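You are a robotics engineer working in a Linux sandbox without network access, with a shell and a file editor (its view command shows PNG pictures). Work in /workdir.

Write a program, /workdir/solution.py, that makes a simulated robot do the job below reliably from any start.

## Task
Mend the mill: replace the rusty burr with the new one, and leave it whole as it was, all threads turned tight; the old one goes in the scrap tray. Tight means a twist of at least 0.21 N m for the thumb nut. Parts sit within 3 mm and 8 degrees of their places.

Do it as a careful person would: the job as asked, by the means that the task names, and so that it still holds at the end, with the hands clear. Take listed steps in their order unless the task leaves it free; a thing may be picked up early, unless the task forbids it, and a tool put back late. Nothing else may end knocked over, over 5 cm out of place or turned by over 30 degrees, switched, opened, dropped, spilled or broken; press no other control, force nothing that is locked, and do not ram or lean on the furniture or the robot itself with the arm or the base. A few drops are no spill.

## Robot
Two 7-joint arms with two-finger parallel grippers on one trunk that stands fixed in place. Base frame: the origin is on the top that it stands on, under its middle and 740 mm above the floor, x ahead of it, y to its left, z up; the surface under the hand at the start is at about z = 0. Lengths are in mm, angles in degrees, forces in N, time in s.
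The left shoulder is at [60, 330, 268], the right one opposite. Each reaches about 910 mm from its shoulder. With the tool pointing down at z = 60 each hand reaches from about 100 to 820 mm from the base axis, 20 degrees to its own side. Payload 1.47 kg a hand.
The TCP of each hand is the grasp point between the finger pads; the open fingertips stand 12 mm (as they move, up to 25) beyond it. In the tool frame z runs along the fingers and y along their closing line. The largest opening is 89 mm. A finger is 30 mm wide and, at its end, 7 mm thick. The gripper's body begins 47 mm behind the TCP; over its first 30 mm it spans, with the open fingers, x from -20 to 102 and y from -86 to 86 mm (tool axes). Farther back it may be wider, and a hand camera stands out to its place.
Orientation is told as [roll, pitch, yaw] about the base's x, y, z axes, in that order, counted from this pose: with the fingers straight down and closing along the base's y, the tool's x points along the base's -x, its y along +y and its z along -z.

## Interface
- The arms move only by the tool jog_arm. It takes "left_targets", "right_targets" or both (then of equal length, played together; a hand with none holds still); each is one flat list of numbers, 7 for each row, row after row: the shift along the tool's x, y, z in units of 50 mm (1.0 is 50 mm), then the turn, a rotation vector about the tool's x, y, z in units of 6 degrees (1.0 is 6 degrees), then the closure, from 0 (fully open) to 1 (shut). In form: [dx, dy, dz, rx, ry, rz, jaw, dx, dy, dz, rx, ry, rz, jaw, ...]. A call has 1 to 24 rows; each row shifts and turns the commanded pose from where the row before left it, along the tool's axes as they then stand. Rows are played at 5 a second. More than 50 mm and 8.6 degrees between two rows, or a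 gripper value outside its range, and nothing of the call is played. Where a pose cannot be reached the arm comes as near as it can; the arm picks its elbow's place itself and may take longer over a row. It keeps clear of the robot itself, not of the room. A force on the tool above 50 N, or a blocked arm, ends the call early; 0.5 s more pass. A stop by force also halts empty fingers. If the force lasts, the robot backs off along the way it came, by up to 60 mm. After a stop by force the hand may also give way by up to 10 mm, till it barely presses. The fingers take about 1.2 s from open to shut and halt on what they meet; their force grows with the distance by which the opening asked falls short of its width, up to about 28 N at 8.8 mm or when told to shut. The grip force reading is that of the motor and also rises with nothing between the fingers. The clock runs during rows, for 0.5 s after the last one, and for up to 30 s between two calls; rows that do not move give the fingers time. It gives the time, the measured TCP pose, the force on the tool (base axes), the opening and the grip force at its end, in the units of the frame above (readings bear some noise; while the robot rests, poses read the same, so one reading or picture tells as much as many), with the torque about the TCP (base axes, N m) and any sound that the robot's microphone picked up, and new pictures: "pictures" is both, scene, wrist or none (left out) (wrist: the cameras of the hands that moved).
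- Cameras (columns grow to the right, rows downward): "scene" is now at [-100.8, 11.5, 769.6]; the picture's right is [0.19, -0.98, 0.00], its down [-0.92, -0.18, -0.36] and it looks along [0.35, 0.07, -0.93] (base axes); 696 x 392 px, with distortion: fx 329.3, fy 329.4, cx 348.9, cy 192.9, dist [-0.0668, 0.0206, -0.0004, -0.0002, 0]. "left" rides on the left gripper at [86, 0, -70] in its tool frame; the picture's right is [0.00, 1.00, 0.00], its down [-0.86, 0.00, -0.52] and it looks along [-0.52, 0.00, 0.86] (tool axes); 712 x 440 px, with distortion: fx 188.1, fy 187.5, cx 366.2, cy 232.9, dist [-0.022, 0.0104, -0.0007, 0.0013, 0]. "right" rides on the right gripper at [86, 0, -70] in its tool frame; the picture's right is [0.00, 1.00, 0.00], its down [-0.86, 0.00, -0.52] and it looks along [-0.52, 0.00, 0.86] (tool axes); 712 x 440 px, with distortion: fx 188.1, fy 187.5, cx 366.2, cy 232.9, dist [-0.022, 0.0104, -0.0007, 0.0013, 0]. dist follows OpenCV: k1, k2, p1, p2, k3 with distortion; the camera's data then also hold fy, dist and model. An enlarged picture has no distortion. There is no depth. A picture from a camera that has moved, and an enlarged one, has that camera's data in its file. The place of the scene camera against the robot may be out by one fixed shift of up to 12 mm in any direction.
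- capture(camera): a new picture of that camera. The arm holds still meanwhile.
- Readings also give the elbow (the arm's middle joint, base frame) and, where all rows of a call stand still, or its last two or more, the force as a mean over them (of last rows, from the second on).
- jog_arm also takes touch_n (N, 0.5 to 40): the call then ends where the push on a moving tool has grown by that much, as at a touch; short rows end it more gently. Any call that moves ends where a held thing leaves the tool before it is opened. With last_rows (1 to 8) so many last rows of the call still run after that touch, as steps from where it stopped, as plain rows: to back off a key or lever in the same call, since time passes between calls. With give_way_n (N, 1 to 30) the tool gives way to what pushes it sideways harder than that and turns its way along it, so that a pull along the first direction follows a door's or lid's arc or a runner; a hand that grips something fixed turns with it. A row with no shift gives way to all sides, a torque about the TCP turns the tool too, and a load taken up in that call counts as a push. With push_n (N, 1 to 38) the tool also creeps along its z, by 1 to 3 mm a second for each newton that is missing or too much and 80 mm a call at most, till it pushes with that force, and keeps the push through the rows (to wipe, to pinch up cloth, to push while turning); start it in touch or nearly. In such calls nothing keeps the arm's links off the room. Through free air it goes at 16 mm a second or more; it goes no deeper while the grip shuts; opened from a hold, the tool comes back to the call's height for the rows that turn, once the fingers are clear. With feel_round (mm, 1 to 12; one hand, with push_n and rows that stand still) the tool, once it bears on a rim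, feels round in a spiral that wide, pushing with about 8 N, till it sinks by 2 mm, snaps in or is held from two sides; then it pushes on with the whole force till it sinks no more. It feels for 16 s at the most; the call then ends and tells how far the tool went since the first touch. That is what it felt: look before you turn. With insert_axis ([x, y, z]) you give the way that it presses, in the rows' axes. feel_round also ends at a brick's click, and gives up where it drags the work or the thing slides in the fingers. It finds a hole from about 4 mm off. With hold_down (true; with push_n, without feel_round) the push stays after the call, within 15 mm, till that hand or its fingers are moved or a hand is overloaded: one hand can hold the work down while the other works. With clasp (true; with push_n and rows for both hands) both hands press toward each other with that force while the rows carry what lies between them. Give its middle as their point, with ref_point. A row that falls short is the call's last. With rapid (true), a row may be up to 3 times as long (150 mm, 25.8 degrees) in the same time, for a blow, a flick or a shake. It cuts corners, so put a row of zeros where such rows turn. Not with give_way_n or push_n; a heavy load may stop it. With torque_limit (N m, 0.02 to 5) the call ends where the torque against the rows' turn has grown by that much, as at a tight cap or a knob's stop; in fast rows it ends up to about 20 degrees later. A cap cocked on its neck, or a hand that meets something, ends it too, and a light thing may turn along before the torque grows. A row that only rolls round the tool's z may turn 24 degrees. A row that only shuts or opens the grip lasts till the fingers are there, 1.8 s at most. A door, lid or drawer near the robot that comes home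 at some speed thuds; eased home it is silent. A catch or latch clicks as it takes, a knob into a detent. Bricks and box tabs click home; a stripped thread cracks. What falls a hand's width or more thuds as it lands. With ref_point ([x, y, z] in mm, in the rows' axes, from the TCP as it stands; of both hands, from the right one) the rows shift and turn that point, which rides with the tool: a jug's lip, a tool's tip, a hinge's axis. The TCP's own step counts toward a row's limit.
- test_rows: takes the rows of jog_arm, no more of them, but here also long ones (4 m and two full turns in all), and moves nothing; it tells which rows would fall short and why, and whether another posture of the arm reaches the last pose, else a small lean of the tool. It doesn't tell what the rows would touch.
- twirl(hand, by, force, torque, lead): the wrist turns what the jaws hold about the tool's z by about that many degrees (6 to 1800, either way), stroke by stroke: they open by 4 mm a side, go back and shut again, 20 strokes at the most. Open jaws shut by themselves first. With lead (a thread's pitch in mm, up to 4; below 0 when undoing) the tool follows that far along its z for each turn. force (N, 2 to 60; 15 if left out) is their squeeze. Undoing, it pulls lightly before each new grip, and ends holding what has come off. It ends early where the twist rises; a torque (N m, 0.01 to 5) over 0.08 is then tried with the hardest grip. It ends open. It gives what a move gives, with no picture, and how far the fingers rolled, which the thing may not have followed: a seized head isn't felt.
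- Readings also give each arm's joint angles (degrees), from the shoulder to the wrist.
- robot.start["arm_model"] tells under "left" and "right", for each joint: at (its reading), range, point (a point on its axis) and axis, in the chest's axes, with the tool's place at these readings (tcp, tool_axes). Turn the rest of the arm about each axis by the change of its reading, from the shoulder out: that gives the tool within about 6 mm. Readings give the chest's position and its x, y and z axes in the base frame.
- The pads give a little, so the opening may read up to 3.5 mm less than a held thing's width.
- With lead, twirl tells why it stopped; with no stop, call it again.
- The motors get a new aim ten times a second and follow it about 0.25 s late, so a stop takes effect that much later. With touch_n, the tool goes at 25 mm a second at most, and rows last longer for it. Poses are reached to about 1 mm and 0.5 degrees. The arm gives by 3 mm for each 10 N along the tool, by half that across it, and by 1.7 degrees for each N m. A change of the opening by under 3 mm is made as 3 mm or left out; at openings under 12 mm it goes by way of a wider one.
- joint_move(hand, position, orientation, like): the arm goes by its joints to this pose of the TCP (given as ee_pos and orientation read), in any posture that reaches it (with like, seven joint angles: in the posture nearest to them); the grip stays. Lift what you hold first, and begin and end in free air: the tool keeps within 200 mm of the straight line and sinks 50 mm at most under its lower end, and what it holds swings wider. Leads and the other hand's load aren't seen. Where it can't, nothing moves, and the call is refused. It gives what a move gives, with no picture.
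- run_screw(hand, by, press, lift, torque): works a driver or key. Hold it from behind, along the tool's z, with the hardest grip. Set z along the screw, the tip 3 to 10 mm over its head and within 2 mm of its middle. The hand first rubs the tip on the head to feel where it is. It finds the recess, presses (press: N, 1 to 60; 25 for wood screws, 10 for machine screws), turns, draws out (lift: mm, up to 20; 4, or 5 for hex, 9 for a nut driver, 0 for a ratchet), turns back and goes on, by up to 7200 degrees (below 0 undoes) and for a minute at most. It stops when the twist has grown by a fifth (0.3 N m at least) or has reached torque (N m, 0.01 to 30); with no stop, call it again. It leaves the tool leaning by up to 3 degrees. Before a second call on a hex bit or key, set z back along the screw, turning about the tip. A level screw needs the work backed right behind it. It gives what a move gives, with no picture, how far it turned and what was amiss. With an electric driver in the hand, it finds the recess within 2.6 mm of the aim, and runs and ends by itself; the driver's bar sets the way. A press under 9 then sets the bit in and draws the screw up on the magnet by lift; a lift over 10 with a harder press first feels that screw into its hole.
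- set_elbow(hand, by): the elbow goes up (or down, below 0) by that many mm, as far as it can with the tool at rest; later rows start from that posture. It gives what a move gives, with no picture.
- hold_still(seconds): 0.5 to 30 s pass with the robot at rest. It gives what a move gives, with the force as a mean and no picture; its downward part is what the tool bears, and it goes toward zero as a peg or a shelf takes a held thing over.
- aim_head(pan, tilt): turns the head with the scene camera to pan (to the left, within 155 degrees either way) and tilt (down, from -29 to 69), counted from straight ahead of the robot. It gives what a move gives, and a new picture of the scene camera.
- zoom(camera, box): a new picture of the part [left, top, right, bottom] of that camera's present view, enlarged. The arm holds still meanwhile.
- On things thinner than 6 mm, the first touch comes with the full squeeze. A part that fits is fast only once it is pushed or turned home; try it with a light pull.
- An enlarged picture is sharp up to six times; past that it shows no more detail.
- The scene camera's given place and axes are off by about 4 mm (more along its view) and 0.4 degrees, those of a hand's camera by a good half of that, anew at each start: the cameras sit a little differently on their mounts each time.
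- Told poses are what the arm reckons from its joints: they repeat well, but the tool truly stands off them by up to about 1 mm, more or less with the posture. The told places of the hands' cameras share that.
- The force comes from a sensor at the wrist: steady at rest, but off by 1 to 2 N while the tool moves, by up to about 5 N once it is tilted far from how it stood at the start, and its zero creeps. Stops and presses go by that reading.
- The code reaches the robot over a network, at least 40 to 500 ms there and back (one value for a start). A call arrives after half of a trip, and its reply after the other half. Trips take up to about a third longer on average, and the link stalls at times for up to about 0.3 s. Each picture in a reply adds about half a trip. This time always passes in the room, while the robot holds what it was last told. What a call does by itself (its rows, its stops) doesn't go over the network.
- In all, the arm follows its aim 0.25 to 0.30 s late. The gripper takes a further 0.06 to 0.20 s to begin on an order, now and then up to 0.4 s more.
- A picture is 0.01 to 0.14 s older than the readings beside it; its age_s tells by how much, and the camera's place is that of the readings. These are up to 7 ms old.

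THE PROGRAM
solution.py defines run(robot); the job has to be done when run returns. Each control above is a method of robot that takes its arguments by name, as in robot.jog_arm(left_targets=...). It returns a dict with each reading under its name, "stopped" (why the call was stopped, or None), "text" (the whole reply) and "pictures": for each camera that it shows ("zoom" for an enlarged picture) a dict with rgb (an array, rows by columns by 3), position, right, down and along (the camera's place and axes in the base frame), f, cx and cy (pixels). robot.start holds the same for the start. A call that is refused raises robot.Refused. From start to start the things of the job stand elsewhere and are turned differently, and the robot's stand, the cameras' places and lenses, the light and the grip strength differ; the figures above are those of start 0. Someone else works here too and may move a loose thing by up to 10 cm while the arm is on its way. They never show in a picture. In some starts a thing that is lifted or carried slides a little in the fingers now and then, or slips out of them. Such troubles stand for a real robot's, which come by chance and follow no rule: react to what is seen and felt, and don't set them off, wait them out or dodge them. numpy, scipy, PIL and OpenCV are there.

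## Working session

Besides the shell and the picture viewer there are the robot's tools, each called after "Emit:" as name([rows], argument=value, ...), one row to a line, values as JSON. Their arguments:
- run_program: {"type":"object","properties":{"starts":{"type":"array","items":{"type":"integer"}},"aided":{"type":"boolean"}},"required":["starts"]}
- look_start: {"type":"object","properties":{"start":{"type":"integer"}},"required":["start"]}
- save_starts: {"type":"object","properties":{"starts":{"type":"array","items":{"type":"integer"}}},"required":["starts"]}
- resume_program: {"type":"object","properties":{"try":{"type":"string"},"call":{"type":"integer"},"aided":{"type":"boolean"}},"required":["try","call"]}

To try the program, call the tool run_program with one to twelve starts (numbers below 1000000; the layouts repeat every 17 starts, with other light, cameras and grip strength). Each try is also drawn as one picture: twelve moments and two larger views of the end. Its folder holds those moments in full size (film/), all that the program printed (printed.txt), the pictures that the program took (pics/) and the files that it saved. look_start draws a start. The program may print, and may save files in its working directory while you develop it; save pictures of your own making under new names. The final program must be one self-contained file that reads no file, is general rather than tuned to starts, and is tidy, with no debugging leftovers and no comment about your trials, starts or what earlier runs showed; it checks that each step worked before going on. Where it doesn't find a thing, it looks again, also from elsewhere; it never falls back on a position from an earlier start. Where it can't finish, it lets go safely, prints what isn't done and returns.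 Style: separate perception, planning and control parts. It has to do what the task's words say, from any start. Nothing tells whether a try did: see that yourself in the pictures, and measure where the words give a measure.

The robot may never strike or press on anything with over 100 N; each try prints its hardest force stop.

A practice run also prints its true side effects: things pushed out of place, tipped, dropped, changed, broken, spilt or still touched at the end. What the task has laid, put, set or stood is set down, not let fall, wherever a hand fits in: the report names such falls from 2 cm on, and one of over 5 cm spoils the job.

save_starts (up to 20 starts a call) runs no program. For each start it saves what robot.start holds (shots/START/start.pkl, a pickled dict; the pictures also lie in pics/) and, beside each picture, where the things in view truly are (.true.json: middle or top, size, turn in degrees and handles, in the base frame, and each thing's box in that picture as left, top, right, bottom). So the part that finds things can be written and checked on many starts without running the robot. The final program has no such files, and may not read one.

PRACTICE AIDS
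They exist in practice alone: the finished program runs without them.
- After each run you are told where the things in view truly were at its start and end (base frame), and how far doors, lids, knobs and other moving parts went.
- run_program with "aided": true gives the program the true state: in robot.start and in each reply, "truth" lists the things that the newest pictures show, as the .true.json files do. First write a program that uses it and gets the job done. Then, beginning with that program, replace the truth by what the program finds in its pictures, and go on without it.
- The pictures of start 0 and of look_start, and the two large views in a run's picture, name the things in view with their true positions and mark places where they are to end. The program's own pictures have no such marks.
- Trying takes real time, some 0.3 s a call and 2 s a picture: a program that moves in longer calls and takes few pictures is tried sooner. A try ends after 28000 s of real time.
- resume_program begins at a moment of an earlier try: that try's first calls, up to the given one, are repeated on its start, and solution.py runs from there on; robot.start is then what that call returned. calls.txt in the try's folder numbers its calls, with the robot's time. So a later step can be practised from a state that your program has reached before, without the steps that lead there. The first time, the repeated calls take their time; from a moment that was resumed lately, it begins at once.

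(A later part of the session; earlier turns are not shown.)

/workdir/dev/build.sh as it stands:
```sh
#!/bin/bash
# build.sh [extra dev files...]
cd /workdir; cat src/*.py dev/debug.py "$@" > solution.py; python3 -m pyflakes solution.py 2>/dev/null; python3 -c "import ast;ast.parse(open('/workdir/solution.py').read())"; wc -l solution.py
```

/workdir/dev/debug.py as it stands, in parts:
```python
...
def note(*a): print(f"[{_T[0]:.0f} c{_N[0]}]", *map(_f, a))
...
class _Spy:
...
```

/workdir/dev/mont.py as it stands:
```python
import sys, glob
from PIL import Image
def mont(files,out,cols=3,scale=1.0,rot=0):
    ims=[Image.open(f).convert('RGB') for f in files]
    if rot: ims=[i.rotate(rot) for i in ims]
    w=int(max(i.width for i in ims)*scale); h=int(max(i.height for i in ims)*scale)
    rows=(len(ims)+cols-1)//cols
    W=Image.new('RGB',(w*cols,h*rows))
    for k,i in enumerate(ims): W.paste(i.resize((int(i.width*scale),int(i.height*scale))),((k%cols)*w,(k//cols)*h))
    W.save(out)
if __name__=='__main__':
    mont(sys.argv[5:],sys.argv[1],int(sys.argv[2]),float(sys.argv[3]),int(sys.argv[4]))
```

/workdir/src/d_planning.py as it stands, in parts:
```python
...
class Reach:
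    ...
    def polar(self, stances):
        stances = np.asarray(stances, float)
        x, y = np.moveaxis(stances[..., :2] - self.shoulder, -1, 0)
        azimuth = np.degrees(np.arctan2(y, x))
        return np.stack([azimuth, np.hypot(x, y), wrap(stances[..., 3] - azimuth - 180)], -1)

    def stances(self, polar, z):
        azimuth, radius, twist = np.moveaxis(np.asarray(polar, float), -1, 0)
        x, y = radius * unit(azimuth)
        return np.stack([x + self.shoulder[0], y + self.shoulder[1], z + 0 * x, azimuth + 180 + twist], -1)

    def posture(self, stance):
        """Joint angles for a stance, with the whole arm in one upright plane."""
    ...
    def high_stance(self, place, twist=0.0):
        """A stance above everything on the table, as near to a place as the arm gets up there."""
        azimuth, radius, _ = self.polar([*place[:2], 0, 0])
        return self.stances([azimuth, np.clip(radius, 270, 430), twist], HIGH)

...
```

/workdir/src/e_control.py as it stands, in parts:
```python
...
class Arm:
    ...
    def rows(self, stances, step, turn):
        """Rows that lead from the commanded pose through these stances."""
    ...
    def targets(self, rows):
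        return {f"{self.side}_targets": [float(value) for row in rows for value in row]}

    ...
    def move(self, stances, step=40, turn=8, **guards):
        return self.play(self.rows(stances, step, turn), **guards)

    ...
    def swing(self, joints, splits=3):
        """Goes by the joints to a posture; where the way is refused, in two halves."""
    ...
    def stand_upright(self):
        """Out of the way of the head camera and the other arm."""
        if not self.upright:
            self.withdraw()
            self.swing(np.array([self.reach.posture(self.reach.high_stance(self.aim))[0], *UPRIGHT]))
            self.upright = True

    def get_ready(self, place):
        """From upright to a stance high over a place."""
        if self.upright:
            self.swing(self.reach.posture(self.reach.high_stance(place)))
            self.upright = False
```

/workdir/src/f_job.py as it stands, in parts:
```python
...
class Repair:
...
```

View /workdir/runs/024_start0/film.png

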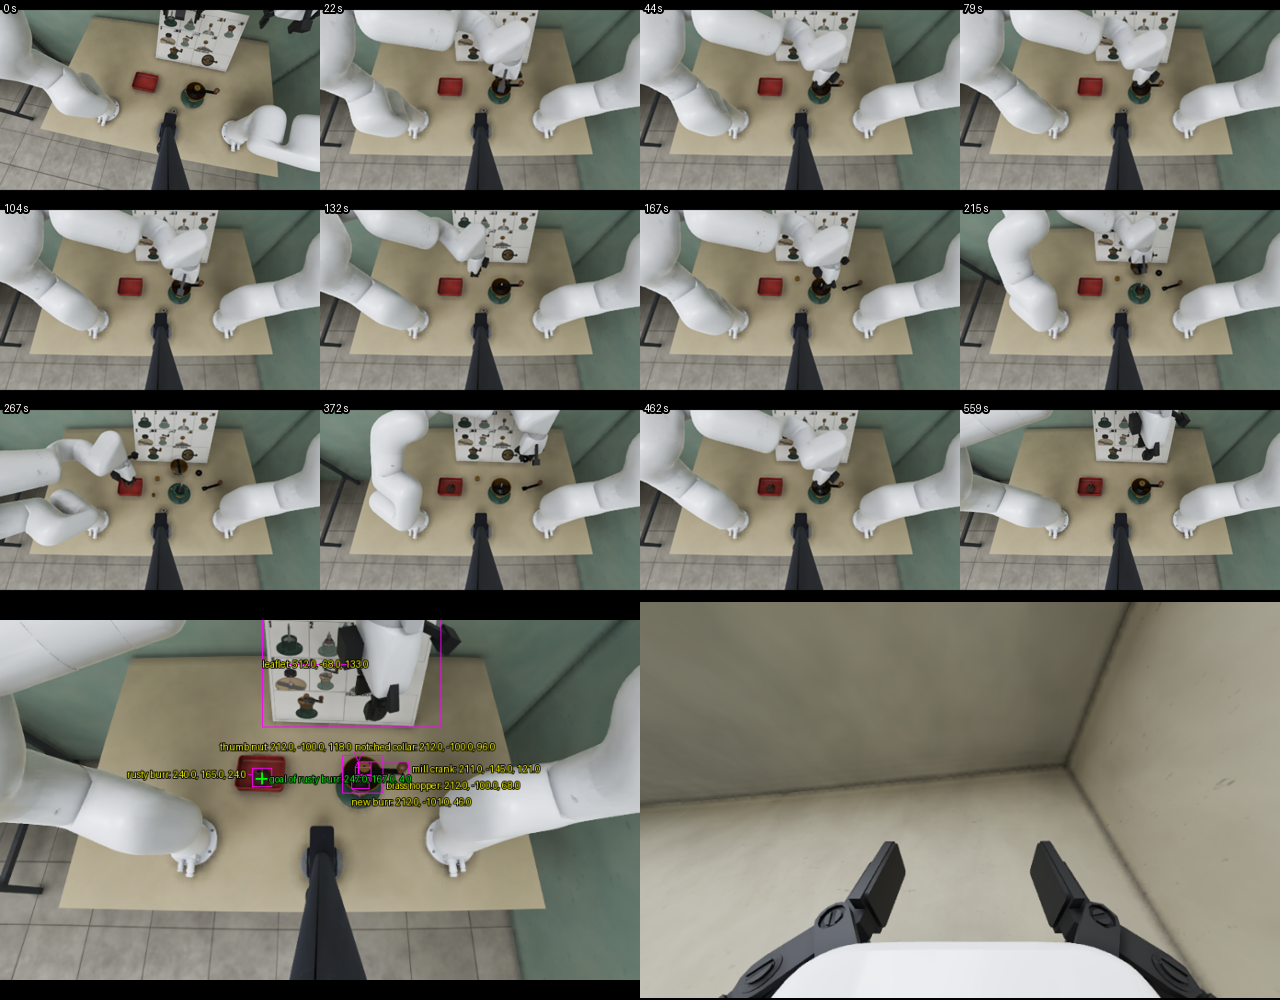

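Emit:
run_program(starts=[1,2,3,4,5,6,7,8], aided=true)

```text
start 1: the program ran to its end; ended at 344 s after 196 calls; force stops 0; side effects: none; picture: runs/025_start1/film.png
truly, at the start (base frame, mm): new burr middle [146.0, 200.0, 20.0], turned -38.0 degrees; brass bush middle [150.0, 62.0, 74.0], turned -135.0 degrees; brass hopper middle [150.0, 62.0, 68.0], turned -135.0 degrees; notched collar middle [150.0, 62.0, 96.0], turned -135.0 degrees; mill crank middle [118.0, 30.0, 121.0], turned -135.0 degrees; thumb nut middle [150.0, 62.0, 118.0], turned -135.0 degrees; rusty burr middle [150.0, 62.0, 46.0], turned -135.0 degrees; scrap tray top [272.0, 233.0, 4.0], turned 127.0 degrees; leaflet middle [487.0, 76.0, 133.0], turned -116.0 degrees
truly, at the end (base frame, mm): new burr middle [146.0, 200.0, 20.0], turned -38.0 degrees; brass bush middle [120.0, -80.0, 8.0], turned 108.0 degrees; brass hopper middle [300.0, 80.0, 24.0], turned -30.0 degrees; notched collar middle [341.0, -240.0, 5.0], turned -162.0 degrees; mill crank middle [215.0, -185.0, 21.0], turned -173.0 degrees; thumb nut middle [199.0, -99.0, 8.0], turned -86.0 degrees; rusty burr middle [272.0, 232.0, 24.0], turned -149.0 degrees; scrap tray top [272.0, 233.0, 4.0], turned 127.0 degrees; scrap tray middle [272.0, 233.0, 13.0], turned 127.0 degrees; leaflet middle [487.0, 76.0, 133.0], turned -116.0 degrees
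short by 5.0 mm and 2.0 degrees; no clear posture r
[337 c183]   test: right hand would fall short: row 10, 11, 12, 13, 14, 15, 16, 17, 18, 19, 20, 21 (row 10: the arm would meet the other arm; short by 5.0 mm and 5.0 deg
[337 c184]   test: right hand would fall short: row 15, 16, 17, 18, 19, 20, 21 (row 15: the arm would meet the other arm; short by 8.0 mm and 4.0 degrees; no clear postu
[337 c185]   test: right hand would fall short: row 12, 13, 14, 15, 16, 17, 18, 19, 20, 21 (row 12: the arm would meet the other arm; short by 7.0 mm and 6.0 degrees; no
[337 c186]   test: right hand would fall short: row 14, 15, 16, 17, 18, 19, 20, 21 (row 14: the arm would meet the other arm; short by 3.0 mm and 3.0 degrees; no clear p
[337 c187]   test: right hand would fall short: row 8, 9, 10, 11 (row 8: the arm would meet the other arm; short by 12.0 mm and 3.0 degrees; no clear posture reaches the
[337 c188]   test: right hand would fall short: row 5, 6, 7, 8 (row 5: the arm would meet the other arm; short by 10.0 mm and 2.0 degrees; no clear posture reaches the l
[337 c189]   test: right hand would fall short: row 5, 6, 7, 8 (row 5: the arm would meet the other arm; short by 14.0 mm and 3.0 degrees; no clear posture reaches the l
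[337 c190]   test: right hand would fall short: row 8, 9, 10, 11 (row 8: the arm would meet the other arm; short by 9.0 mm and 2.0 degrees; no clear posture reaches the 
[337 c191]   test: right hand would fall short: row 7, 8, 9, 10, 11, 12, 13, 14, 15, 16, 17, 18, 19, 20, 21 (row 7: the arm would meet the other arm; short by 5.0 mm and
[337 c192]   test: right hand would fall short: row 12, 13, 14, 15, 16, 17, 18, 19, 20, 21 (row 12: the arm would meet the other arm; short by 6.0 mm and 6.0 degrees; no
[337 c193]   test: right hand would fall short: row 6, 7, 8, 9, 10, 11, 12, 13, 14, 15, 16, 17, 18, 19, 20, 21 (row 6: the arm would meet the other arm; short by 6.0 mm 
[337 c194]   test: right hand would fall short: row 7, 8, 9, 10, 11, 12, 13, 14, 15, 16, 17, 18, 19, 20, 21 (row 7: the arm would meet the other arm; short by 7.0 mm and
[337 c195]   test: right hand would fall short: row 16, 17, 18, 19, 20, 21 (row 16: the arm would meet the other arm; short by 9.0 mm and 1.0 degrees; no clear posture r
[337 c196]   test: right hand would fall short: row 14, 15, 16, 17, 18, 19, 20, 21 (row 14: the arm would meet the other arm; short by 9.0 mm and 4.0 degrees; no clear p
Not done: the right hand finds no way to its place for the new burr

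start 2: the program ran to its end; ended at 652 s after 357 calls; force stops 0; side effects: none; picture: runs/025_start2/film.png
truly, at the start (base frame, mm): new burr middle [268.0, 41.0, 20.0], turned 11.0 degrees; brass hopper middle [212.0, -100.0, 68.0], turned -90.0 degrees; notched collar middle [212.0, -100.0, 96.0], turned -90.0 degrees; mill crank middle [212.0, -145.0, 121.0], turned -90.0 degrees; thumb nut middle [212.0, -100.0, 118.0], turned -90.0 degrees; rusty burr middle [212.0, -100.0, 46.0], turned -90.0 degrees; scrap tray top [254.0, 323.0, 4.0], turned 141.0 degrees; leaflet middle [512.0, 31.0, 133.0], turned -75.0 degrees
truly, at the end (base frame, mm): new burr middle [212.0, -100.0, 46.0], turned 41.0 degrees; brass bush middle [213.0, -100.0, 74.0], turned -88.0 degrees; brass hopper middle [212.0, -100.0, 68.0], turned -90.0 degrees; notched collar middle [212.0, -100.0, 96.0], turned -90.0 degrees; mill crank middle [211.0, -145.0, 121.0], turned -92.0 degrees; thumb nut middle [212.0, -100.0, 118.0], turned 107.0 degrees; rusty burr middle [258.0, 319.0, 24.0], turned -30.0 degrees; scrap tray top [254.0, 323.0, 4.0], turned 141.0 degrees; leaflet middle [512.0, 31.0, 133.0], turned -75.0 degrees
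0.02  0.22  0.  ] -30.13 0.96)
[353 c188] seat new burr True [ 0.36  0.27 -0.2 ] [-0.2 -0.5 -1.7]
[362 c194] locate bush ([-0.19  0.03  0.  ] -256.60 0.93)
[369 c199] between bush ([ 0.32 -0.06 -0.  ] -256.60 1.00)
[372 c201] between bush ([ 0.04 -0.01 -0.  ] -256.60 0.87)
[372 c201] lift bush [ 0.45  0.06 27.1 ] -150.00
[379 c205] between bush ([-0.59  0.41 -0.  ] -270.13 0.89)
[387 c208] seat bush True [ 0.98 -0.17 -0.1 ] [-0.6  0.4  0.9]
[397 c214] locate hopper ([0.04 0.19 0.  ] -180.47 0.74)
[402 c219] between hopper ([ 0.16 -0.02 -0.  ] 1.06 0.77)
[405 c221] between hopper ([ 0.04 -0.12 -0.  ] -0.05 0.79)
[405 c221] lift hopper [ 0.55  0.03 63.2 ] 178.99
[411 c225] between hopper ([-0.04 -0.63 -0.  ] -0.56 0.79)
[419 c228] seat hopper True [0.06 0.19 0.3 ] [-0.2  0.2 -1.3]
[427 c234] locate notched collar ([-1.   0.3  0. ] -269.19 0.68)
[434 c239] between notched collar ([1.07 0.28 0.  ] -270.48 0.83)
[436 c241] between notched collar ([0.   0.29 0.  ] -269.87 0.88)
[436 c241] lift notched collar [ 0.06  0.63 27.4 ] -149.65
[442 c245] between notched collar ([ 0.01 -0.33  0.  ] -269.76 0.84)
[448 c248] seat notched collar True [ 0.4  -0.22 -0.1 ] [-0.7  0.4  0.7]
[456 c254] locate crank ([-0.97 -0.45  0.  ] 0.25 0.92)
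[464 c259] between crank ([0.65 0.17 0.  ] 0.01 0.85)
[466 c261] between crank ([ 0.02  0.1  -0.  ] 0.05 0.85)
[466 c261] lift crank [-0.04  0.13 26.5 ] 179.94
[472 c265] between crank ([ 0.24  0.42 -0.  ] 0.50 0.76)
[477 c268] seat crank True [ 0.17 -0.61  0.1 ] [-0.4  0.2  0.7]
[485 c274] locate thumb nut ([ 0.16 -0.42  0.  ] -191.81 0.74)
[491 c279] between thumb nut ([ 0.43  0.69 -0.  ] -191.81 0.76)
[494 c281] between thumb nut ([-0.07  0.47  0.  ] -191.81 0.72)
[494 c281] lift thumb nut [-0.09  0.7  30.1 ] -45.51
[502 c285] between thumb nut None
[507 c288] seat thumb nut True [0.74 0.29 0.4 ] [-0.1  0.2  0.5]
[517 c294] screw 240.00 False 28.10 [2.4 0.6 1. ]
[528 c299] screw 480.00 False 28.10 [ 2.4 -0.4  1.3]
[538 c304] screw 720.00 False 28.10 [ 2.3  0.1 -0.1]
[549 c309] screw 960.00 False 28.10 [ 3.1 -0.5  1.3]
[560 c314] screw 1200.00 False 28.10 [ 3.6 -0.7  1.5]
[570 c319] screw 1440.00 False 28.10 [3.1 0.  0. ]
[581 c324] screw 1680.00 False 28.10 [ 3.  -0.3 -0.1]
[591 c329] screw 1920.00 False 28.10 [ 3.3 -0.6  0. ]
[609 c335] screw 2160.00 False 28.10 [ 2.8 -1.6 -0.2]
[620 c340] screw 2186.52 True 28.10 [-0.3  0.5  0.2]
[632 c345] tight False 60.00 28.90
[644 c350] tight False 60.00 28.90
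[649 c355] heading 268.62 270.13

start 3: the program ran to its end; ended at 12 s after 9 calls; force stops 0; side effects: none; picture: runs/025_start3/film.png
truly, at the start (base frame, mm): new burr middle [479.0, 273.0, 20.0], turned 60.0 degrees; brass hopper middle [150.0, 62.0, 68.0], turned -135.0 degrees; notched collar middle [150.0, 62.0, 96.0], turned -135.0 degrees; mill crank middle [118.0, 30.0, 121.0], turned -135.0 degrees; thumb nut middle [150.0, 62.0, 118.0], turned -135.0 degrees; rusty burr middle [150.0, 62.0, 46.0], turned -135.0 degrees; scrap tray top [279.0, 200.0, 4.0], turned -46.0 degrees; leaflet middle [524.0, 65.0, 133.0], turned -141.0 degrees; scrap tray middle [279.0, 200.0, 13.0], turned -46.0 degrees
truly, at the end (base frame, mm): new burr middle [479.0, 273.0, 20.0], turned 60.0 degrees; brass hopper middle [150.0, 62.0, 68.0], turned -135.0 degrees; notched collar middle [150.0, 62.0, 96.0], turned -135.0 degrees; mill crank middle [118.0, 30.0, 121.0], turned -135.0 degrees; thumb nut middle [150.0, 62.0, 118.0], turned -135.0 degrees; rusty burr middle [150.0, 62.0, 46.0], turned -135.0 degrees; scrap tray top [279.0, 200.0, 4.0], turned -46.0 degrees
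Not done: not found

start 4: the program ran to its end; ended at 460 s after 262 calls; force stops 0; side effects: chakki hopper is still touched; picture: runs/025_start4/film.png
truly, at the start (base frame, mm): new burr middle [203.0, 129.0, 20.0], turned 59.0 degrees; brass bush middle [212.0, -200.0, 74.0], turned -90.0 degrees; brass hopper middle [212.0, -200.0, 68.0], turned -90.0 degrees; notched collar middle [212.0, -200.0, 96.0], turned -90.0 degrees; mill crank middle [212.0, -245.0, 121.0], turned -90.0 degrees; thumb nut middle [212.0, -200.0, 118.0], turned -90.0 degrees; rusty burr middle [212.0, -200.0, 46.0], turned -90.0 degrees; scrap tray top [165.0, -3.0, 4.0], turned -155.0 degrees; leaflet middle [513.0, -75.0, 133.0], turned -83.0 degrees
truly, at the end (base frame, mm): new burr middle [212.0, -200.0, 46.0], turned 90.0 degrees; brass bush middle [211.0, -200.0, 74.0], turned -85.0 degrees; brass hopper middle [212.0, -201.0, 73.0], turned -91.0 degrees; notched collar middle [320.0, 61.0, 5.0], turned 165.0 degrees; mill crank middle [378.0, -245.0, 21.0], turned -33.0 degrees; thumb nut middle [319.0, -61.0, 8.0], turned 158.0 degrees; rusty burr middle [171.0, -6.0, 24.0], turned -52.0 degrees; scrap tray top [165.0, -3.0, 4.0], turned -155.0 degrees; scrap tray middle [165.0, -3.0, 13.0], turned -155.0 degrees; leaflet middle [513.0, -75.0, 133.0], turned -83.0 degrees
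00 28.80 [2.1 2.5 1. ]
[71 c51] undo 450.00 28.80 [1.8 2.4 1. ]
[81 c56] undo 600.00 28.80 [2.  2.7 1.6]
[90 c61] undo 750.00 28.80 [2.3 1.9 0.1]
[99 c66] undo 900.00 28.80 [2.1 2.3 1.1]
[108 c71] undo 1050.00 28.80 [2.4 1.3 0.2]
[118 c76] undo 1200.00 28.80 [3.2 1.1 0.2]
[127 c81] undo 1350.00 28.80 [2.3 1.4 0.1]
[136 c86] undo 1500.00 28.80 [3.  2.2 0.7]
[145 c91] undo 1650.00 28.80 [2.  2.6 1.2]
[154 c96] undo 1800.00 28.80 [2.2 2.8 1.1]
[163 c101] undo 1950.00 28.80 [1.9 2.8 1.1]
[172 c106] undo 2100.00 28.80 [2.  2.1 1. ]
[180 c111] undo 2250.00 28.80 [2.5 1.3 0.2]
[182 c112] lift thumb nut [-1.24 -0.04 34.5 ] -59.01
[201 c120] set down thumb nut True -0.60
[217 c128] lift crank [ 0.63  0.21 26.3 ] -180.00
[231 c135] set down crank True -0.80
[244 c143] lift notched collar [ 0.69  0.07 28.09] -150.00
[259 c150] set down notched collar True 0.41
[276 c158] lift hopper [ 0.1  -0.09 61.9 ] -180.00
[294 c166] set down hopper True 0.60
[311 c174] lift bush [-0.    0.55 27.3 ] -150.00
[325 c181] set down bush True 0.20
[340 c189] lift rusty burr [ 0.51  0.34 53.2 ] -150.00
[350 c194] tray Sighting(foot=array([173.18, -15.36,   0.  ]), yaw=26.56505012512207, pitch=0.0, support=np.float64(0.7334302520751953))
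[352 c197] tray Sighting(foot=array([169.26,  -6.75,   0.  ]), yaw=25.34617805480957, pitch=0.0, support=np.float64(0.9046891784667969))
[360 c202] set down rusty burr True 0.50
[368 c207] locate new burr ([-16.16  -4.     0.  ] 0.00 0.93)
[374 c212] between new burr ([-0.06 -0.32  0.  ] 0.00 0.97)
[377 c214] between new burr ([ 0.04  1.19 -0.  ] 0.00 0.90)
[377 c214] lift new burr [-0.62  0.55 54.1 ] 90.00
[384 c218] between new burr ([-0.36  0.02  0.  ] -29.82 0.93)
[394 c221] seat new burr True [ 0.52 -0.15 -0.2 ] [ 0.4  0.2 -1.3]
[402 c227] locate bush ([-0.4 -0.7  0. ] -209.20 0.93)
[408 c232] between bush ([-0.27 -0.12  0.  ] -209.20 1.00)
[411 c234] between bush ([-0.08  0.36  0.  ] -209.20 0.89)
[411 c234] lift bush [-0.35  0.36 26.5 ] -150.00
[416 c238] between bush ([-0.44  0.72 -0.  ] -269.82 0.88)
[424 c241] seat bush True [-0.07 -0.69 -0.2 ] [0.4 0.2 0.6]
[434 c247] locate hopper ([-1.05 -0.45  0.  ] 0.25 0.80)
[440 c252] between hopper ([-0.26  0.26  0.  ] 0.45 0.82)
[442 c254] between hopper ([-0.03  0.64  0.  ] 0.01 0.84)
[442 c254] lift hopper [-0.6   0.71 62.8 ] 179.54
[452 c259] between hopper ([ 0.92 -0.25 -0.  ] -0.85 0.82)
[460 c262] seat hopper True [0.11 0.69 5.1 ] [ 0.3  0.9 -1.4]
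Not done: the hopper did not go down on its seat

start 5: the program ran to its end; ended at 30 s after 28 calls; force stops 0; side effects: none; picture: runs/025_start5/film.png
truly, at the start (base frame, mm): new burr middle [215.0, -94.0, 20.0], turned 111.0 degrees; brass bush middle [212.0, -250.0, 74.0], turned -90.0 degrees; brass hopper middle [212.0, -250.0, 68.0], turned -90.0 degrees; notched collar middle [212.0, -250.0, 96.0], turned -90.0 degrees; mill crank middle [212.0, -295.0, 121.0], turned -90.0 degrees; thumb nut middle [212.0, -250.0, 118.0], turned -90.0 degrees; rusty burr middle [212.0, -250.0, 46.0], turned -90.0 degrees; scrap tray top [115.0, 166.0, 4.0], turned -3.0 degrees; leaflet middle [504.0, -85.0, 133.0], turned -94.0 degrees; scrap tray middle [115.0, 166.0, 13.0], turned -3.0 degrees
truly, at the end (base frame, mm): new burr middle [215.0, -94.0, 20.0], turned 111.0 degrees; brass hopper middle [212.0, -250.0, 68.0], turned -90.0 degrees; notched collar middle [212.0, -250.0, 96.0], turned -90.0 degrees; mill crank middle [212.0, -295.0, 121.0], turned -90.0 degrees; thumb nut middle [212.0, -250.0, 118.0], turned -90.0 degrees; rusty burr middle [212.0, -250.0, 46.0], turned -90.0 degrees; scrap tray top [115.0, 166.0, 4.0], turned -3.0 degrees; leaflet middle [504.0, -85.0, 133.0], turned -94.0 degrees
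[18 c13]   test: left hand would fall short: row 9, 10, 11 (row 9: the arm would meet the other arm; short by 14.0 mm and 1.0 degrees; another posture of the arm reach
[18 c14]   test: left hand would fall short: row 10, 11, 12, 13, 14, 15, 21 (row 10: the arm would meet the other arm; short by 10.0 mm and 1.0 degrees; another postur
[18 c15]   test: left hand would fall short: row 9, 10, 11, 12, 13, 14, 15, 21 (row 9: the arm would meet the other arm; short by 4.0 mm and 0.0 degrees; another postu
[18 c16]   test: left hand would fall short: row 8, 9, 10, 11 (row 8: the arm would meet the other arm; short by 11.0 mm and 0.0 degrees; another posture of the arm re
[27 c23]   test: left hand would fall short: row 7, 8, 9 (row 7: the arm would meet the other arm; short by 0.0 mm and 12.0 degrees; no clear posture reaches the last 
[27 c24]   test: left hand would fall short: row 8, 9 (row 8: the arm would meet the other arm; short by 0.0 mm and 17.0 degrees; no clear posture reaches the last pos
[27 c25]   test: left hand would fall short: row 9 (row 9: the arm would meet the other arm; short by 0.0 mm and 18.0 degrees; no clear posture reaches the last pose f
[30 c28]   !! (left hand out of reach, approached as far as the arm can: row 6 (row 6: the arm would meet the other arm; short by 0.0 mm and 8.0 degrees))
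Not done: the left arm fell short of its aim

start 6: the program ran to its end; ended at 582 s after 359 calls; force stops 0; side effects: none; picture: runs/025_start6/film.png
truly, at the start (base frame, mm): new burr middle [163.0, -8.0, 20.0], turned -109.0 degrees; brass hopper middle [262.0, -200.0, 68.0], turned -90.0 degrees; notched collar middle [262.0, -200.0, 96.0], turned -90.0 degrees; mill crank middle [262.0, -245.0, 121.0], turned -90.0 degrees; thumb nut middle [262.0, -200.0, 118.0], turned -90.0 degrees; rusty burr middle [262.0, -200.0, 46.0], turned -90.0 degrees; scrap tray top [238.0, 202.0, 4.0], turned -80.0 degrees; leaflet middle [523.0, 43.0, 133.0], turned -71.0 degrees
truly, at the end (base frame, mm): new burr middle [262.0, -201.0, 46.0], turned -139.0 degrees; brass bush middle [262.0, -201.0, 74.0], turned -85.0 degrees; brass hopper middle [262.0, -200.0, 68.0], turned -90.0 degrees; notched collar middle [262.0, -200.0, 96.0], turned -91.0 degrees; mill crank middle [260.0, -245.0, 121.0], turned -92.0 degrees; thumb nut middle [262.0, -200.0, 118.0], turned 109.0 degrees; rusty burr middle [244.0, 199.0, 24.0], turned -88.0 degrees; scrap tray top [238.0, 202.0, 4.0], turned -80.0 degrees; leaflet middle [523.0, 43.0, 133.0], turned -71.0 degrees
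 0.  ] 30.19 0.95)
[313 c190] seat new burr True [-0.18  0.47  0.2 ] [ 0.2 -0.1 -0.8]
[323 c196] locate bush ([ 0.47 -0.2   0.  ] -279.00 0.83)
[328 c201] between bush ([-0.69 -0.31 -0.  ] -279.00 1.00)
[330 c203] between bush ([-0.23  0.63 -0.  ] -279.00 0.91)
[330 c203] lift bush [-0.66 -0.32 27.6 ] -150.00
[337 c207] between bush ([0.43 0.15 0.  ] -269.81 0.90)
[344 c210] seat bush True [-0.09 -0.2   0.2 ] [0.4 0.2 1.1]
[352 c216] locate hopper ([ 0.34 -0.23  0.  ] -178.98 0.72)
[357 c221] between hopper ([-0.26  0.36  0.  ] -1.42 0.77)
[359 c223] between hopper ([ 0.06 -0.07 -0.  ] 0.02 0.77)
[359 c223] lift hopper [-0.44 -0.04 62.8 ] -178.60
[364 c227] between hopper ([-0.35 -0.08  0.  ] 0.57 0.70)
[372 c230] seat hopper True [-0.31 -0.29 -0.  ] [ 0.5  0.2 -0.9]
[379 c236] locate notched collar ([ 0.94 -0.66  0.  ] -268.35 0.58)
[385 c241] between notched collar ([-0.79 -0.27  0.  ] -270.78 0.84)
[387 c243] between notched collar ([ 0.05 -0.2   0.  ] -270.07 0.86)
[387 c243] lift notched collar [-0.63 -0.64 26.7 ] -149.15
[392 c247] between notched collar ([-0.2   0.11  0.  ] -269.73 0.82)
[397 c250] seat notched collar True [ 0.49 -0.46  0.1 ] [0.3 0.3 1.2]
[404 c256] locate crank ([ 1.13 -1.07  0.  ] 0.02 0.75)
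[412 c261] between crank ([-0.29  0.37  0.  ] 0.07 0.81)
[414 c263] between crank ([ 0.07 -1.71 -0.  ] -0.13 0.83)
[414 c263] lift crank [-0.79 -0.64 27.9 ] -179.94
[418 c267] between crank ([-0.03 -0.09 -0.  ] -0.03 0.57)
[424 c270] seat crank True [ 0.3  -0.84  0.  ] [ 0.6 -0.2  1.1]
[430 c276] locate thumb nut ([0.54 0.98 0.  ] -169.17 0.68)
[436 c281] between thumb nut ([-0.53 -0.07  0.  ] -169.17 0.78)
[438 c283] between thumb nut ([ 0.07 -1.16  0.  ] -169.17 0.71)
[438 c283] lift thumb nut [-0.   -0.69 29.8 ] -43.87
[445 c287] between thumb nut None
[450 c290] seat thumb nut True [-0.64  0.05  0.1 ] [0.  0.1 0.9]
[459 c296] screw 240.00 False 27.90 [-2.   0.7  0.8]
[469 c301] screw 480.00 False 27.90 [-2.   1.2  0.9]
[479 c306] screw 720.00 False 27.90 [-1.4  1.5  3.2]
[488 c311] screw 960.00 False 27.90 [-1.7  1.3  0.6]
[498 c316] screw 1200.00 False 27.90 [-1.3 -0.3  0.5]
[507 c321] screw 1440.00 False 27.90 [-1.5  1.   1.5]
[516 c326] screw 1680.00 False 27.90 [-2.   1.5  1. ]
[526 c331] screw 1920.00 False 27.90 [-2.   1.3  0.9]
[542 c337] screw 2160.00 False 27.90 [-2.4  1.6  1.5]
[552 c342] screw 2187.54 True 27.90 [1.2 0.7 0.9]
[564 c347] tight False 60.00 28.90
[575 c352] tight False 60.00 28.90
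[580 c357] heading 267.77 269.81

start 7: the program ran to its end; ended at 190 s after 117 calls; force stops 0; side effects: none; picture: runs/025_start7/film.png
truly, at the start (base frame, mm): new burr middle [222.0, -23.0, 20.0], turned -86.0 degrees; brass bush middle [262.0, -200.0, 74.0], turned -90.0 degrees; brass hopper middle [262.0, -200.0, 68.0], turned -90.0 degrees; notched collar middle [262.0, -200.0, 96.0], turned -90.0 degrees; mill crank middle [262.0, -245.0, 121.0], turned -90.0 degrees; thumb nut middle [262.0, -200.0, 118.0], turned -90.0 degrees; rusty burr middle [262.0, -200.0, 46.0], turned -90.0 degrees; scrap tray top [159.0, 150.0, 4.0], turned -92.0 degrees; leaflet middle [561.0, -136.0, 133.0], turned -108.0 degrees
truly, at the end (base frame, mm): new burr middle [222.0, -23.0, 20.0], turned -86.0 degrees; brass bush middle [262.0, -200.0, 74.0], turned -90.0 degrees; brass hopper middle [262.0, -200.0, 68.0], turned -90.0 degrees; notched collar middle [322.0, 37.0, 5.0], turned -84.0 degrees; mill crank middle [125.0, -143.0, 21.0], turned -83.0 degrees; thumb nut middle [339.0, -41.0, 8.0], turned 52.0 degrees; rusty burr middle [262.0, -200.0, 46.0], turned -90.0 degrees; scrap tray top [159.0, 150.0, 4.0], turned -92.0 degrees; scrap tray middle [159.0, 150.0, 13.0], turned -92.0 degrees; leaflet middle [561.0, -136.0, 133.0], turned -108.0 degrees
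[30 c28] mill [ 262.35 -199.88    0.  ] [-1.72 -0.67  2.66] 0.25 269.72 (0.93 0.93 0.91 0.90) (-14.21 225.79)
[46 c37] undo 240.00 28.00 [-0.9  0.3 -0.2]
[55 c42] undo 480.00 28.00 [-1.1  0.1  0.5]
[65 c47] undo 720.00 28.00 [-1.   0.2  0.6]
[75 c52] undo 960.00 28.00 [-0.4  0.4 -0.4]
[85 c57] undo 1200.00 28.00 [-1.1 -0.7  0.1]
[94 c62] undo 1440.00 28.00 [-0.3  0.3  0.5]
[103 c67] undo 1680.00 28.00 [-1.1 -0.5  0.7]
[113 c72] undo 1920.00 28.00 [-0.4 -0.5 -0.6]
[123 c77] undo 2160.00 28.00 [-1.   0.1  0.3]
[132 c82] undo 2400.00 28.00 [-0.9 -0.2  0.4]
[134 c83] lift thumb nut [ 0.09 -0.32 34.2 ] -43.93
[147 c90] set down thumb nut True -0.50
[158 c98] lift crank [-0.13 -0.75 26.2 ] 180.00
[170 c105] set down crank True -0.90
[183 c113] lift notched collar [ 0.11  0.03 26.9 ] -150.00
[190 c117]   STOP stopped in row 19 (left hand): the held thing left the tool; the commanded pose is now the measured one
Not done: stopped in row 19 (left hand): the held thing left the tool; the commanded pose is now the measured one

start 8: the program ran to its end; ended at 287 s after 159 calls; force stops 0; side effects: none; picture: runs/025_start8/film.png
truly, at the start (base frame, mm): new burr middle [266.0, 41.0, 20.0], turned -126.0 degrees; brass hopper middle [150.0, 62.0, 68.0], turned -135.0 degrees; notched collar middle [150.0, 62.0, 96.0], turned -135.0 degrees; mill crank middle [118.0, 30.0, 121.0], turned -135.0 degrees; thumb nut middle [150.0, 62.0, 118.0], turned -135.0 degrees; rusty burr middle [150.0, 62.0, 46.0], turned -135.0 degrees; scrap tray top [227.0, 261.0, 4.0], turned 108.0 degrees; leaflet middle [451.0, -32.0, 133.0], turned -124.0 degrees; scrap tray middle [227.0, 261.0, 13.0], turned 108.0 degrees
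truly, at the end (base frame, mm): new burr middle [266.0, 41.0, 20.0], turned -126.0 degrees; brass bush middle [380.0, 202.0, 8.0], turned -55.0 degrees; brass hopper middle [299.0, -279.0, 24.0], turned 72.0 degrees; notched collar middle [201.0, -119.0, 5.0], turned -33.0 degrees; mill crank middle [326.0, 122.0, 21.0], turned -56.0 degrees; thumb nut middle [140.0, -100.0, 8.0], turned 172.0 degrees; rusty burr middle [150.0, 62.0, 46.0], turned -135.0 degrees; scrap tray top [227.0, 261.0, 4.0], turned 108.0 degrees; scrap tray middle [227.0, 261.0, 13.0], turned 108.0 degrees; leaflet middle [451.0, -32.0, 133.0], turned -124.0 degrees
[32 c28] mill [149.74  62.99   0.  ] [ 3.18 -1.61 -4.25] 0.23 224.76 (0.92 0.95 0.93 0.94) (-228.00 -18.00)
[32 c29]   test: right hand would fall short: row 9 (row 9: the arm would meet the other arm; short by 2.0 mm and 6.0 degrees; another posture of the arm reaches the l
[48 c38] undo 210.00 28.70 [ 1.5 -3.5  0.2]
[58 c43] undo 420.00 28.70 [-0.9 -2.7  1.4]
[67 c48] undo 630.00 28.70 [-0.3 -2.6  0.2]
[76 c53] undo 840.00 28.70 [-1.  -2.8  0.3]
[85 c58] undo 1050.00 28.70 [-1.1 -2.9  1.6]
[94 c63] undo 1260.00 28.70 [-0.2 -2.4 -0.1]
[103 c68] undo 1470.00 28.70 [-1.  -3.1  0.9]
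[112 c73] undo 1680.00 28.70 [-0.4 -3.   1. ]
[122 c78] undo 1890.00 28.70 [-1.  -3.6  0.8]
[131 c83] undo 2100.00 28.70 [-1.  -2.4  0.1]
[140 c88] undo 2310.00 28.70 [-0.5  0.1  0.1]
[142 c89] lift thumb nut [ 0.58  0.26 33.9 ] 117.24
[161 c98] set down thumb nut True -1.20
[176 c106] lift crank [-0.03 -0.15 26.8 ] 0.00
[191 c113] set down crank True -0.40
[206 c121] lift notched collar [ 0.09 -0.59 28.  ] 0.00
[220 c128] set down notched collar True -0.10
[235 c136] lift hopper [-0.48 -0.85 63.4 ] 0.00
[255 c144] set down hopper True -0.10
[274 c153] lift bush [ 0.2  -0.52 28.  ] 30.00
[287 c159]   STOP stopped in row 4 (right hand): the held thing left the tool; the commanded pose is now the measured one
Not done: stopped in row 4 (right hand): the held thing left the tool; the commanded pose is now the measured one
```

```bash
cd /workdir
python3 dev/mont.py pics/a.png 3 0.8 0 runs/025_start3/pics/*zoom.png runs/025_start5/film/11* runs/025_start1/film/11* $(ls runs/025_start4/pics/*zoom.png | tail -2) $(ls runs/025_start2/pics/*zoom.png | tail -2)  $(ls runs/024_start0/pics/*zoom.png | tail -10 | head -1)
cat > dev/x1.py <<'E'


def run(robot):
    robot = _Spy(robot)
    job = Repair(robot)
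    L, R = job.arms
    for a in job.arms: a.stand_upright()
    def face(arm, place, lean):
        q1 = arm.reach.posture(arm.reach.high_stance(np.array(place, float)))[0]
        arm.swing(np.array([q1, -lean, 0, lean + 10, 0, 10, 0])); note("helper", arm.joints)
    def scan(arm, place, zs):
        for z in zs:
            s = ""
            for tw in range(-150, 151, 15):
                az, r, t0 = arm.reach.polar([*place, 0, arm.yaw])
                az0, r0, t0 = arm.reach.polar(arm.stance)
                path = [arm.reach.stances([az0, r0, t], arm.aim[2]) for t in np.linspace(t0, tw, 3)[1:]]
                path += [arm.reach.stances([az, r, tw], h) for h in (arm.aim[2], z)]
                t = robot._r.test_rows(**arm.targets(arm.rows(path, np.inf, 170)))["text"]
                s += "." if "fall short" not in t else "O" if "other arm" in t else "B" if "body" in t else "J" if "joint" in t else "S"
            note(arm.side, place, z, s)
    for w, h, place, zs in ((L, R, (212, -250), (80, 140, 215)), (L, R, (212, -300), (80, 140, 215)), (R, L, (146, 200), (54, 190)), (R, L, (115, 166), (58, 190))):
        w.get_ready(np.array(place, float))
        az, r, _ = w.reach.polar([*place, 0, 0])
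        w.move(w.reach.stances([az, min(r - 120, 480), 0], 215))
        for lean in (10, 25):
            face(h, place, lean); scan(w, place, zs)
        if place in ((212, -300), (115, 166)): w.stand_upright()
    for w, h, place, zs in ((R, L, (212, -250), (80, 140, 215)), (R, L, (212, -300), (80, 140, 215)), (L, R, (146, 200), (54, 190)), (L, R, (115, 166), (58, 190))):
        w.get_ready(np.array(place, float))
        az, r, _ = w.reach.polar([*place, 0, 0])
        w.move(w.reach.stances([az, 200, 0], 215)); scan(w, place, zs)
        if place in ((212, -300),): w.stand_upright()
E
dev/build.sh dev/x1.py
```

```text
1186 solution.py
```

Emit:
run_program(starts=[5], aided=true)

```text
start 5: the program ran to its end; ended at 147 s after 665 calls; force stops 0; side effects: none; picture: runs/026_start5/film.png
truly, at the start (base frame, mm): new burr middle [215.0, -94.0, 20.0], turned 111.0 degrees; brass bush middle [212.0, -250.0, 74.0], turned -90.0 degrees; brass hopper middle [212.0, -250.0, 68.0], turned -90.0 degrees; notched collar middle [212.0, -250.0, 96.0], turned -90.0 degrees; mill crank middle [212.0, -295.0, 121.0], turned -90.0 degrees; thumb nut middle [212.0, -250.0, 118.0], turned -90.0 degrees; rusty burr middle [212.0, -250.0, 46.0], turned -90.0 degrees; scrap tray top [115.0, 166.0, 4.0], turned -3.0 degrees; leaflet middle [504.0, -85.0, 133.0], turned -94.0 degrees; scrap tray middle [115.0, 166.0, 13.0], turned -3.0 degrees
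truly, at the end (base frame, mm): new burr middle [215.0, -94.0, 20.0], turned 111.0 degrees; brass bush middle [212.0, -250.0, 74.0], turned -90.0 degrees; brass hopper middle [212.0, -250.0, 68.0], turned -90.0 degrees; notched collar middle [212.0, -250.0, 96.0], turned -90.0 degrees; mill crank middle [212.0, -295.0, 121.0], turned -90.0 degrees; thumb nut middle [212.0, -250.0, 118.0], turned -90.0 degrees; rusty burr middle [212.0, -250.0, 46.0], turned -90.0 degrees; scrap tray top [115.0, 166.0, 4.0], turned -3.0 degrees; scrap tray middle [115.0, 166.0, 13.0], turned -3.0 degrees
[17 c9] helper [17.7 -9.7  2.2 19.2 12.8 10.7 -4.8]
[17 c9] left (212 -250) 80 ...OOOO..............
[17 c9] left (212 -250) 140 ...OOOO..............
[17 c9] left (212 -250) 215 .....................
[27 c10] helper [ 26.5 -24.8  -0.1  34.6   2.3  10.4  -1. ]
[27 c10] left (212 -250) 80 ....OOO..............
[27 c10] left (212 -250) 140 .....OO..............
[27 c10] left (212 -250) 215 .....................
[38 c12] helper [ 12.4 -10.1  -0.4  20.2  -2.4  10.    1.3]
[38 c12] left (212 -300) 80 ..OOOOO...O..........
[38 c12] left (212 -300) 140 ..OOOOO...O..........
[38 c12] left (212 -300) 215 ..OOOOO..............
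[49 c13] helper [ 11.1 -24.8   0.   34.7  -0.6  10.2   0.5]
[49 c13] left (212 -300) 80 ..OOOOO...O..........
[49 c13] left (212 -300) 140 ..OOOOO...O..........
[49 c13] left (212 -300) 215 ..OOOOO..............
[68 c19] helper [ 59.8 -11.8  -1.1  23.4  -5.5   8.5   3.3]
[68 c19] right (146 200) 54 ...........OOOOO.....
[68 c19] right (146 200) 190 ......O....OOOOO..O..
[74 c20] helper [ 56.1 -24.7  -0.1  34.6   0.   10.2   0.5]
[74 c20] right (146 200) 54 ...........OOOOO..O..
[74 c20] right (146 200) 190 ......O....OOOOO..O..
[82 c22] helper [ 68.4 -11.7   0.9  23.1   4.9   8.5  -2.6]
[82 c22] right (115 166) 58 ...........OO........
[82 c22] right (115 166) 190 ...........OO........
[90 c23] helper [ 70.7 -24.2  -0.1  33.6   2.3  10.6  -1.4]
[90 c23] right (115 166) 58 ...........OO........
[90 c23] right (115 166) 190 ...........OO........
[106 c28] right (212 -250) 80 J....................
[106 c28] right (212 -250) 140 .....................
[106 c28] right (212 -250) 215 .....................
[116 c29] right (212 -300) 80 BJ..BB..........BB...
[116 c29] right (212 -300) 140 .....................
[116 c29] right (212 -300) 215 .....................
[134 c34] left (146 200) 54 JJJBBJJJJJJJJJJBBJJJB
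[134 c34] left (146 200) 190 .....................
[141 c35] left (115 166) 58 ....................J
[141 c35] left (115 166) 190 .....................
```

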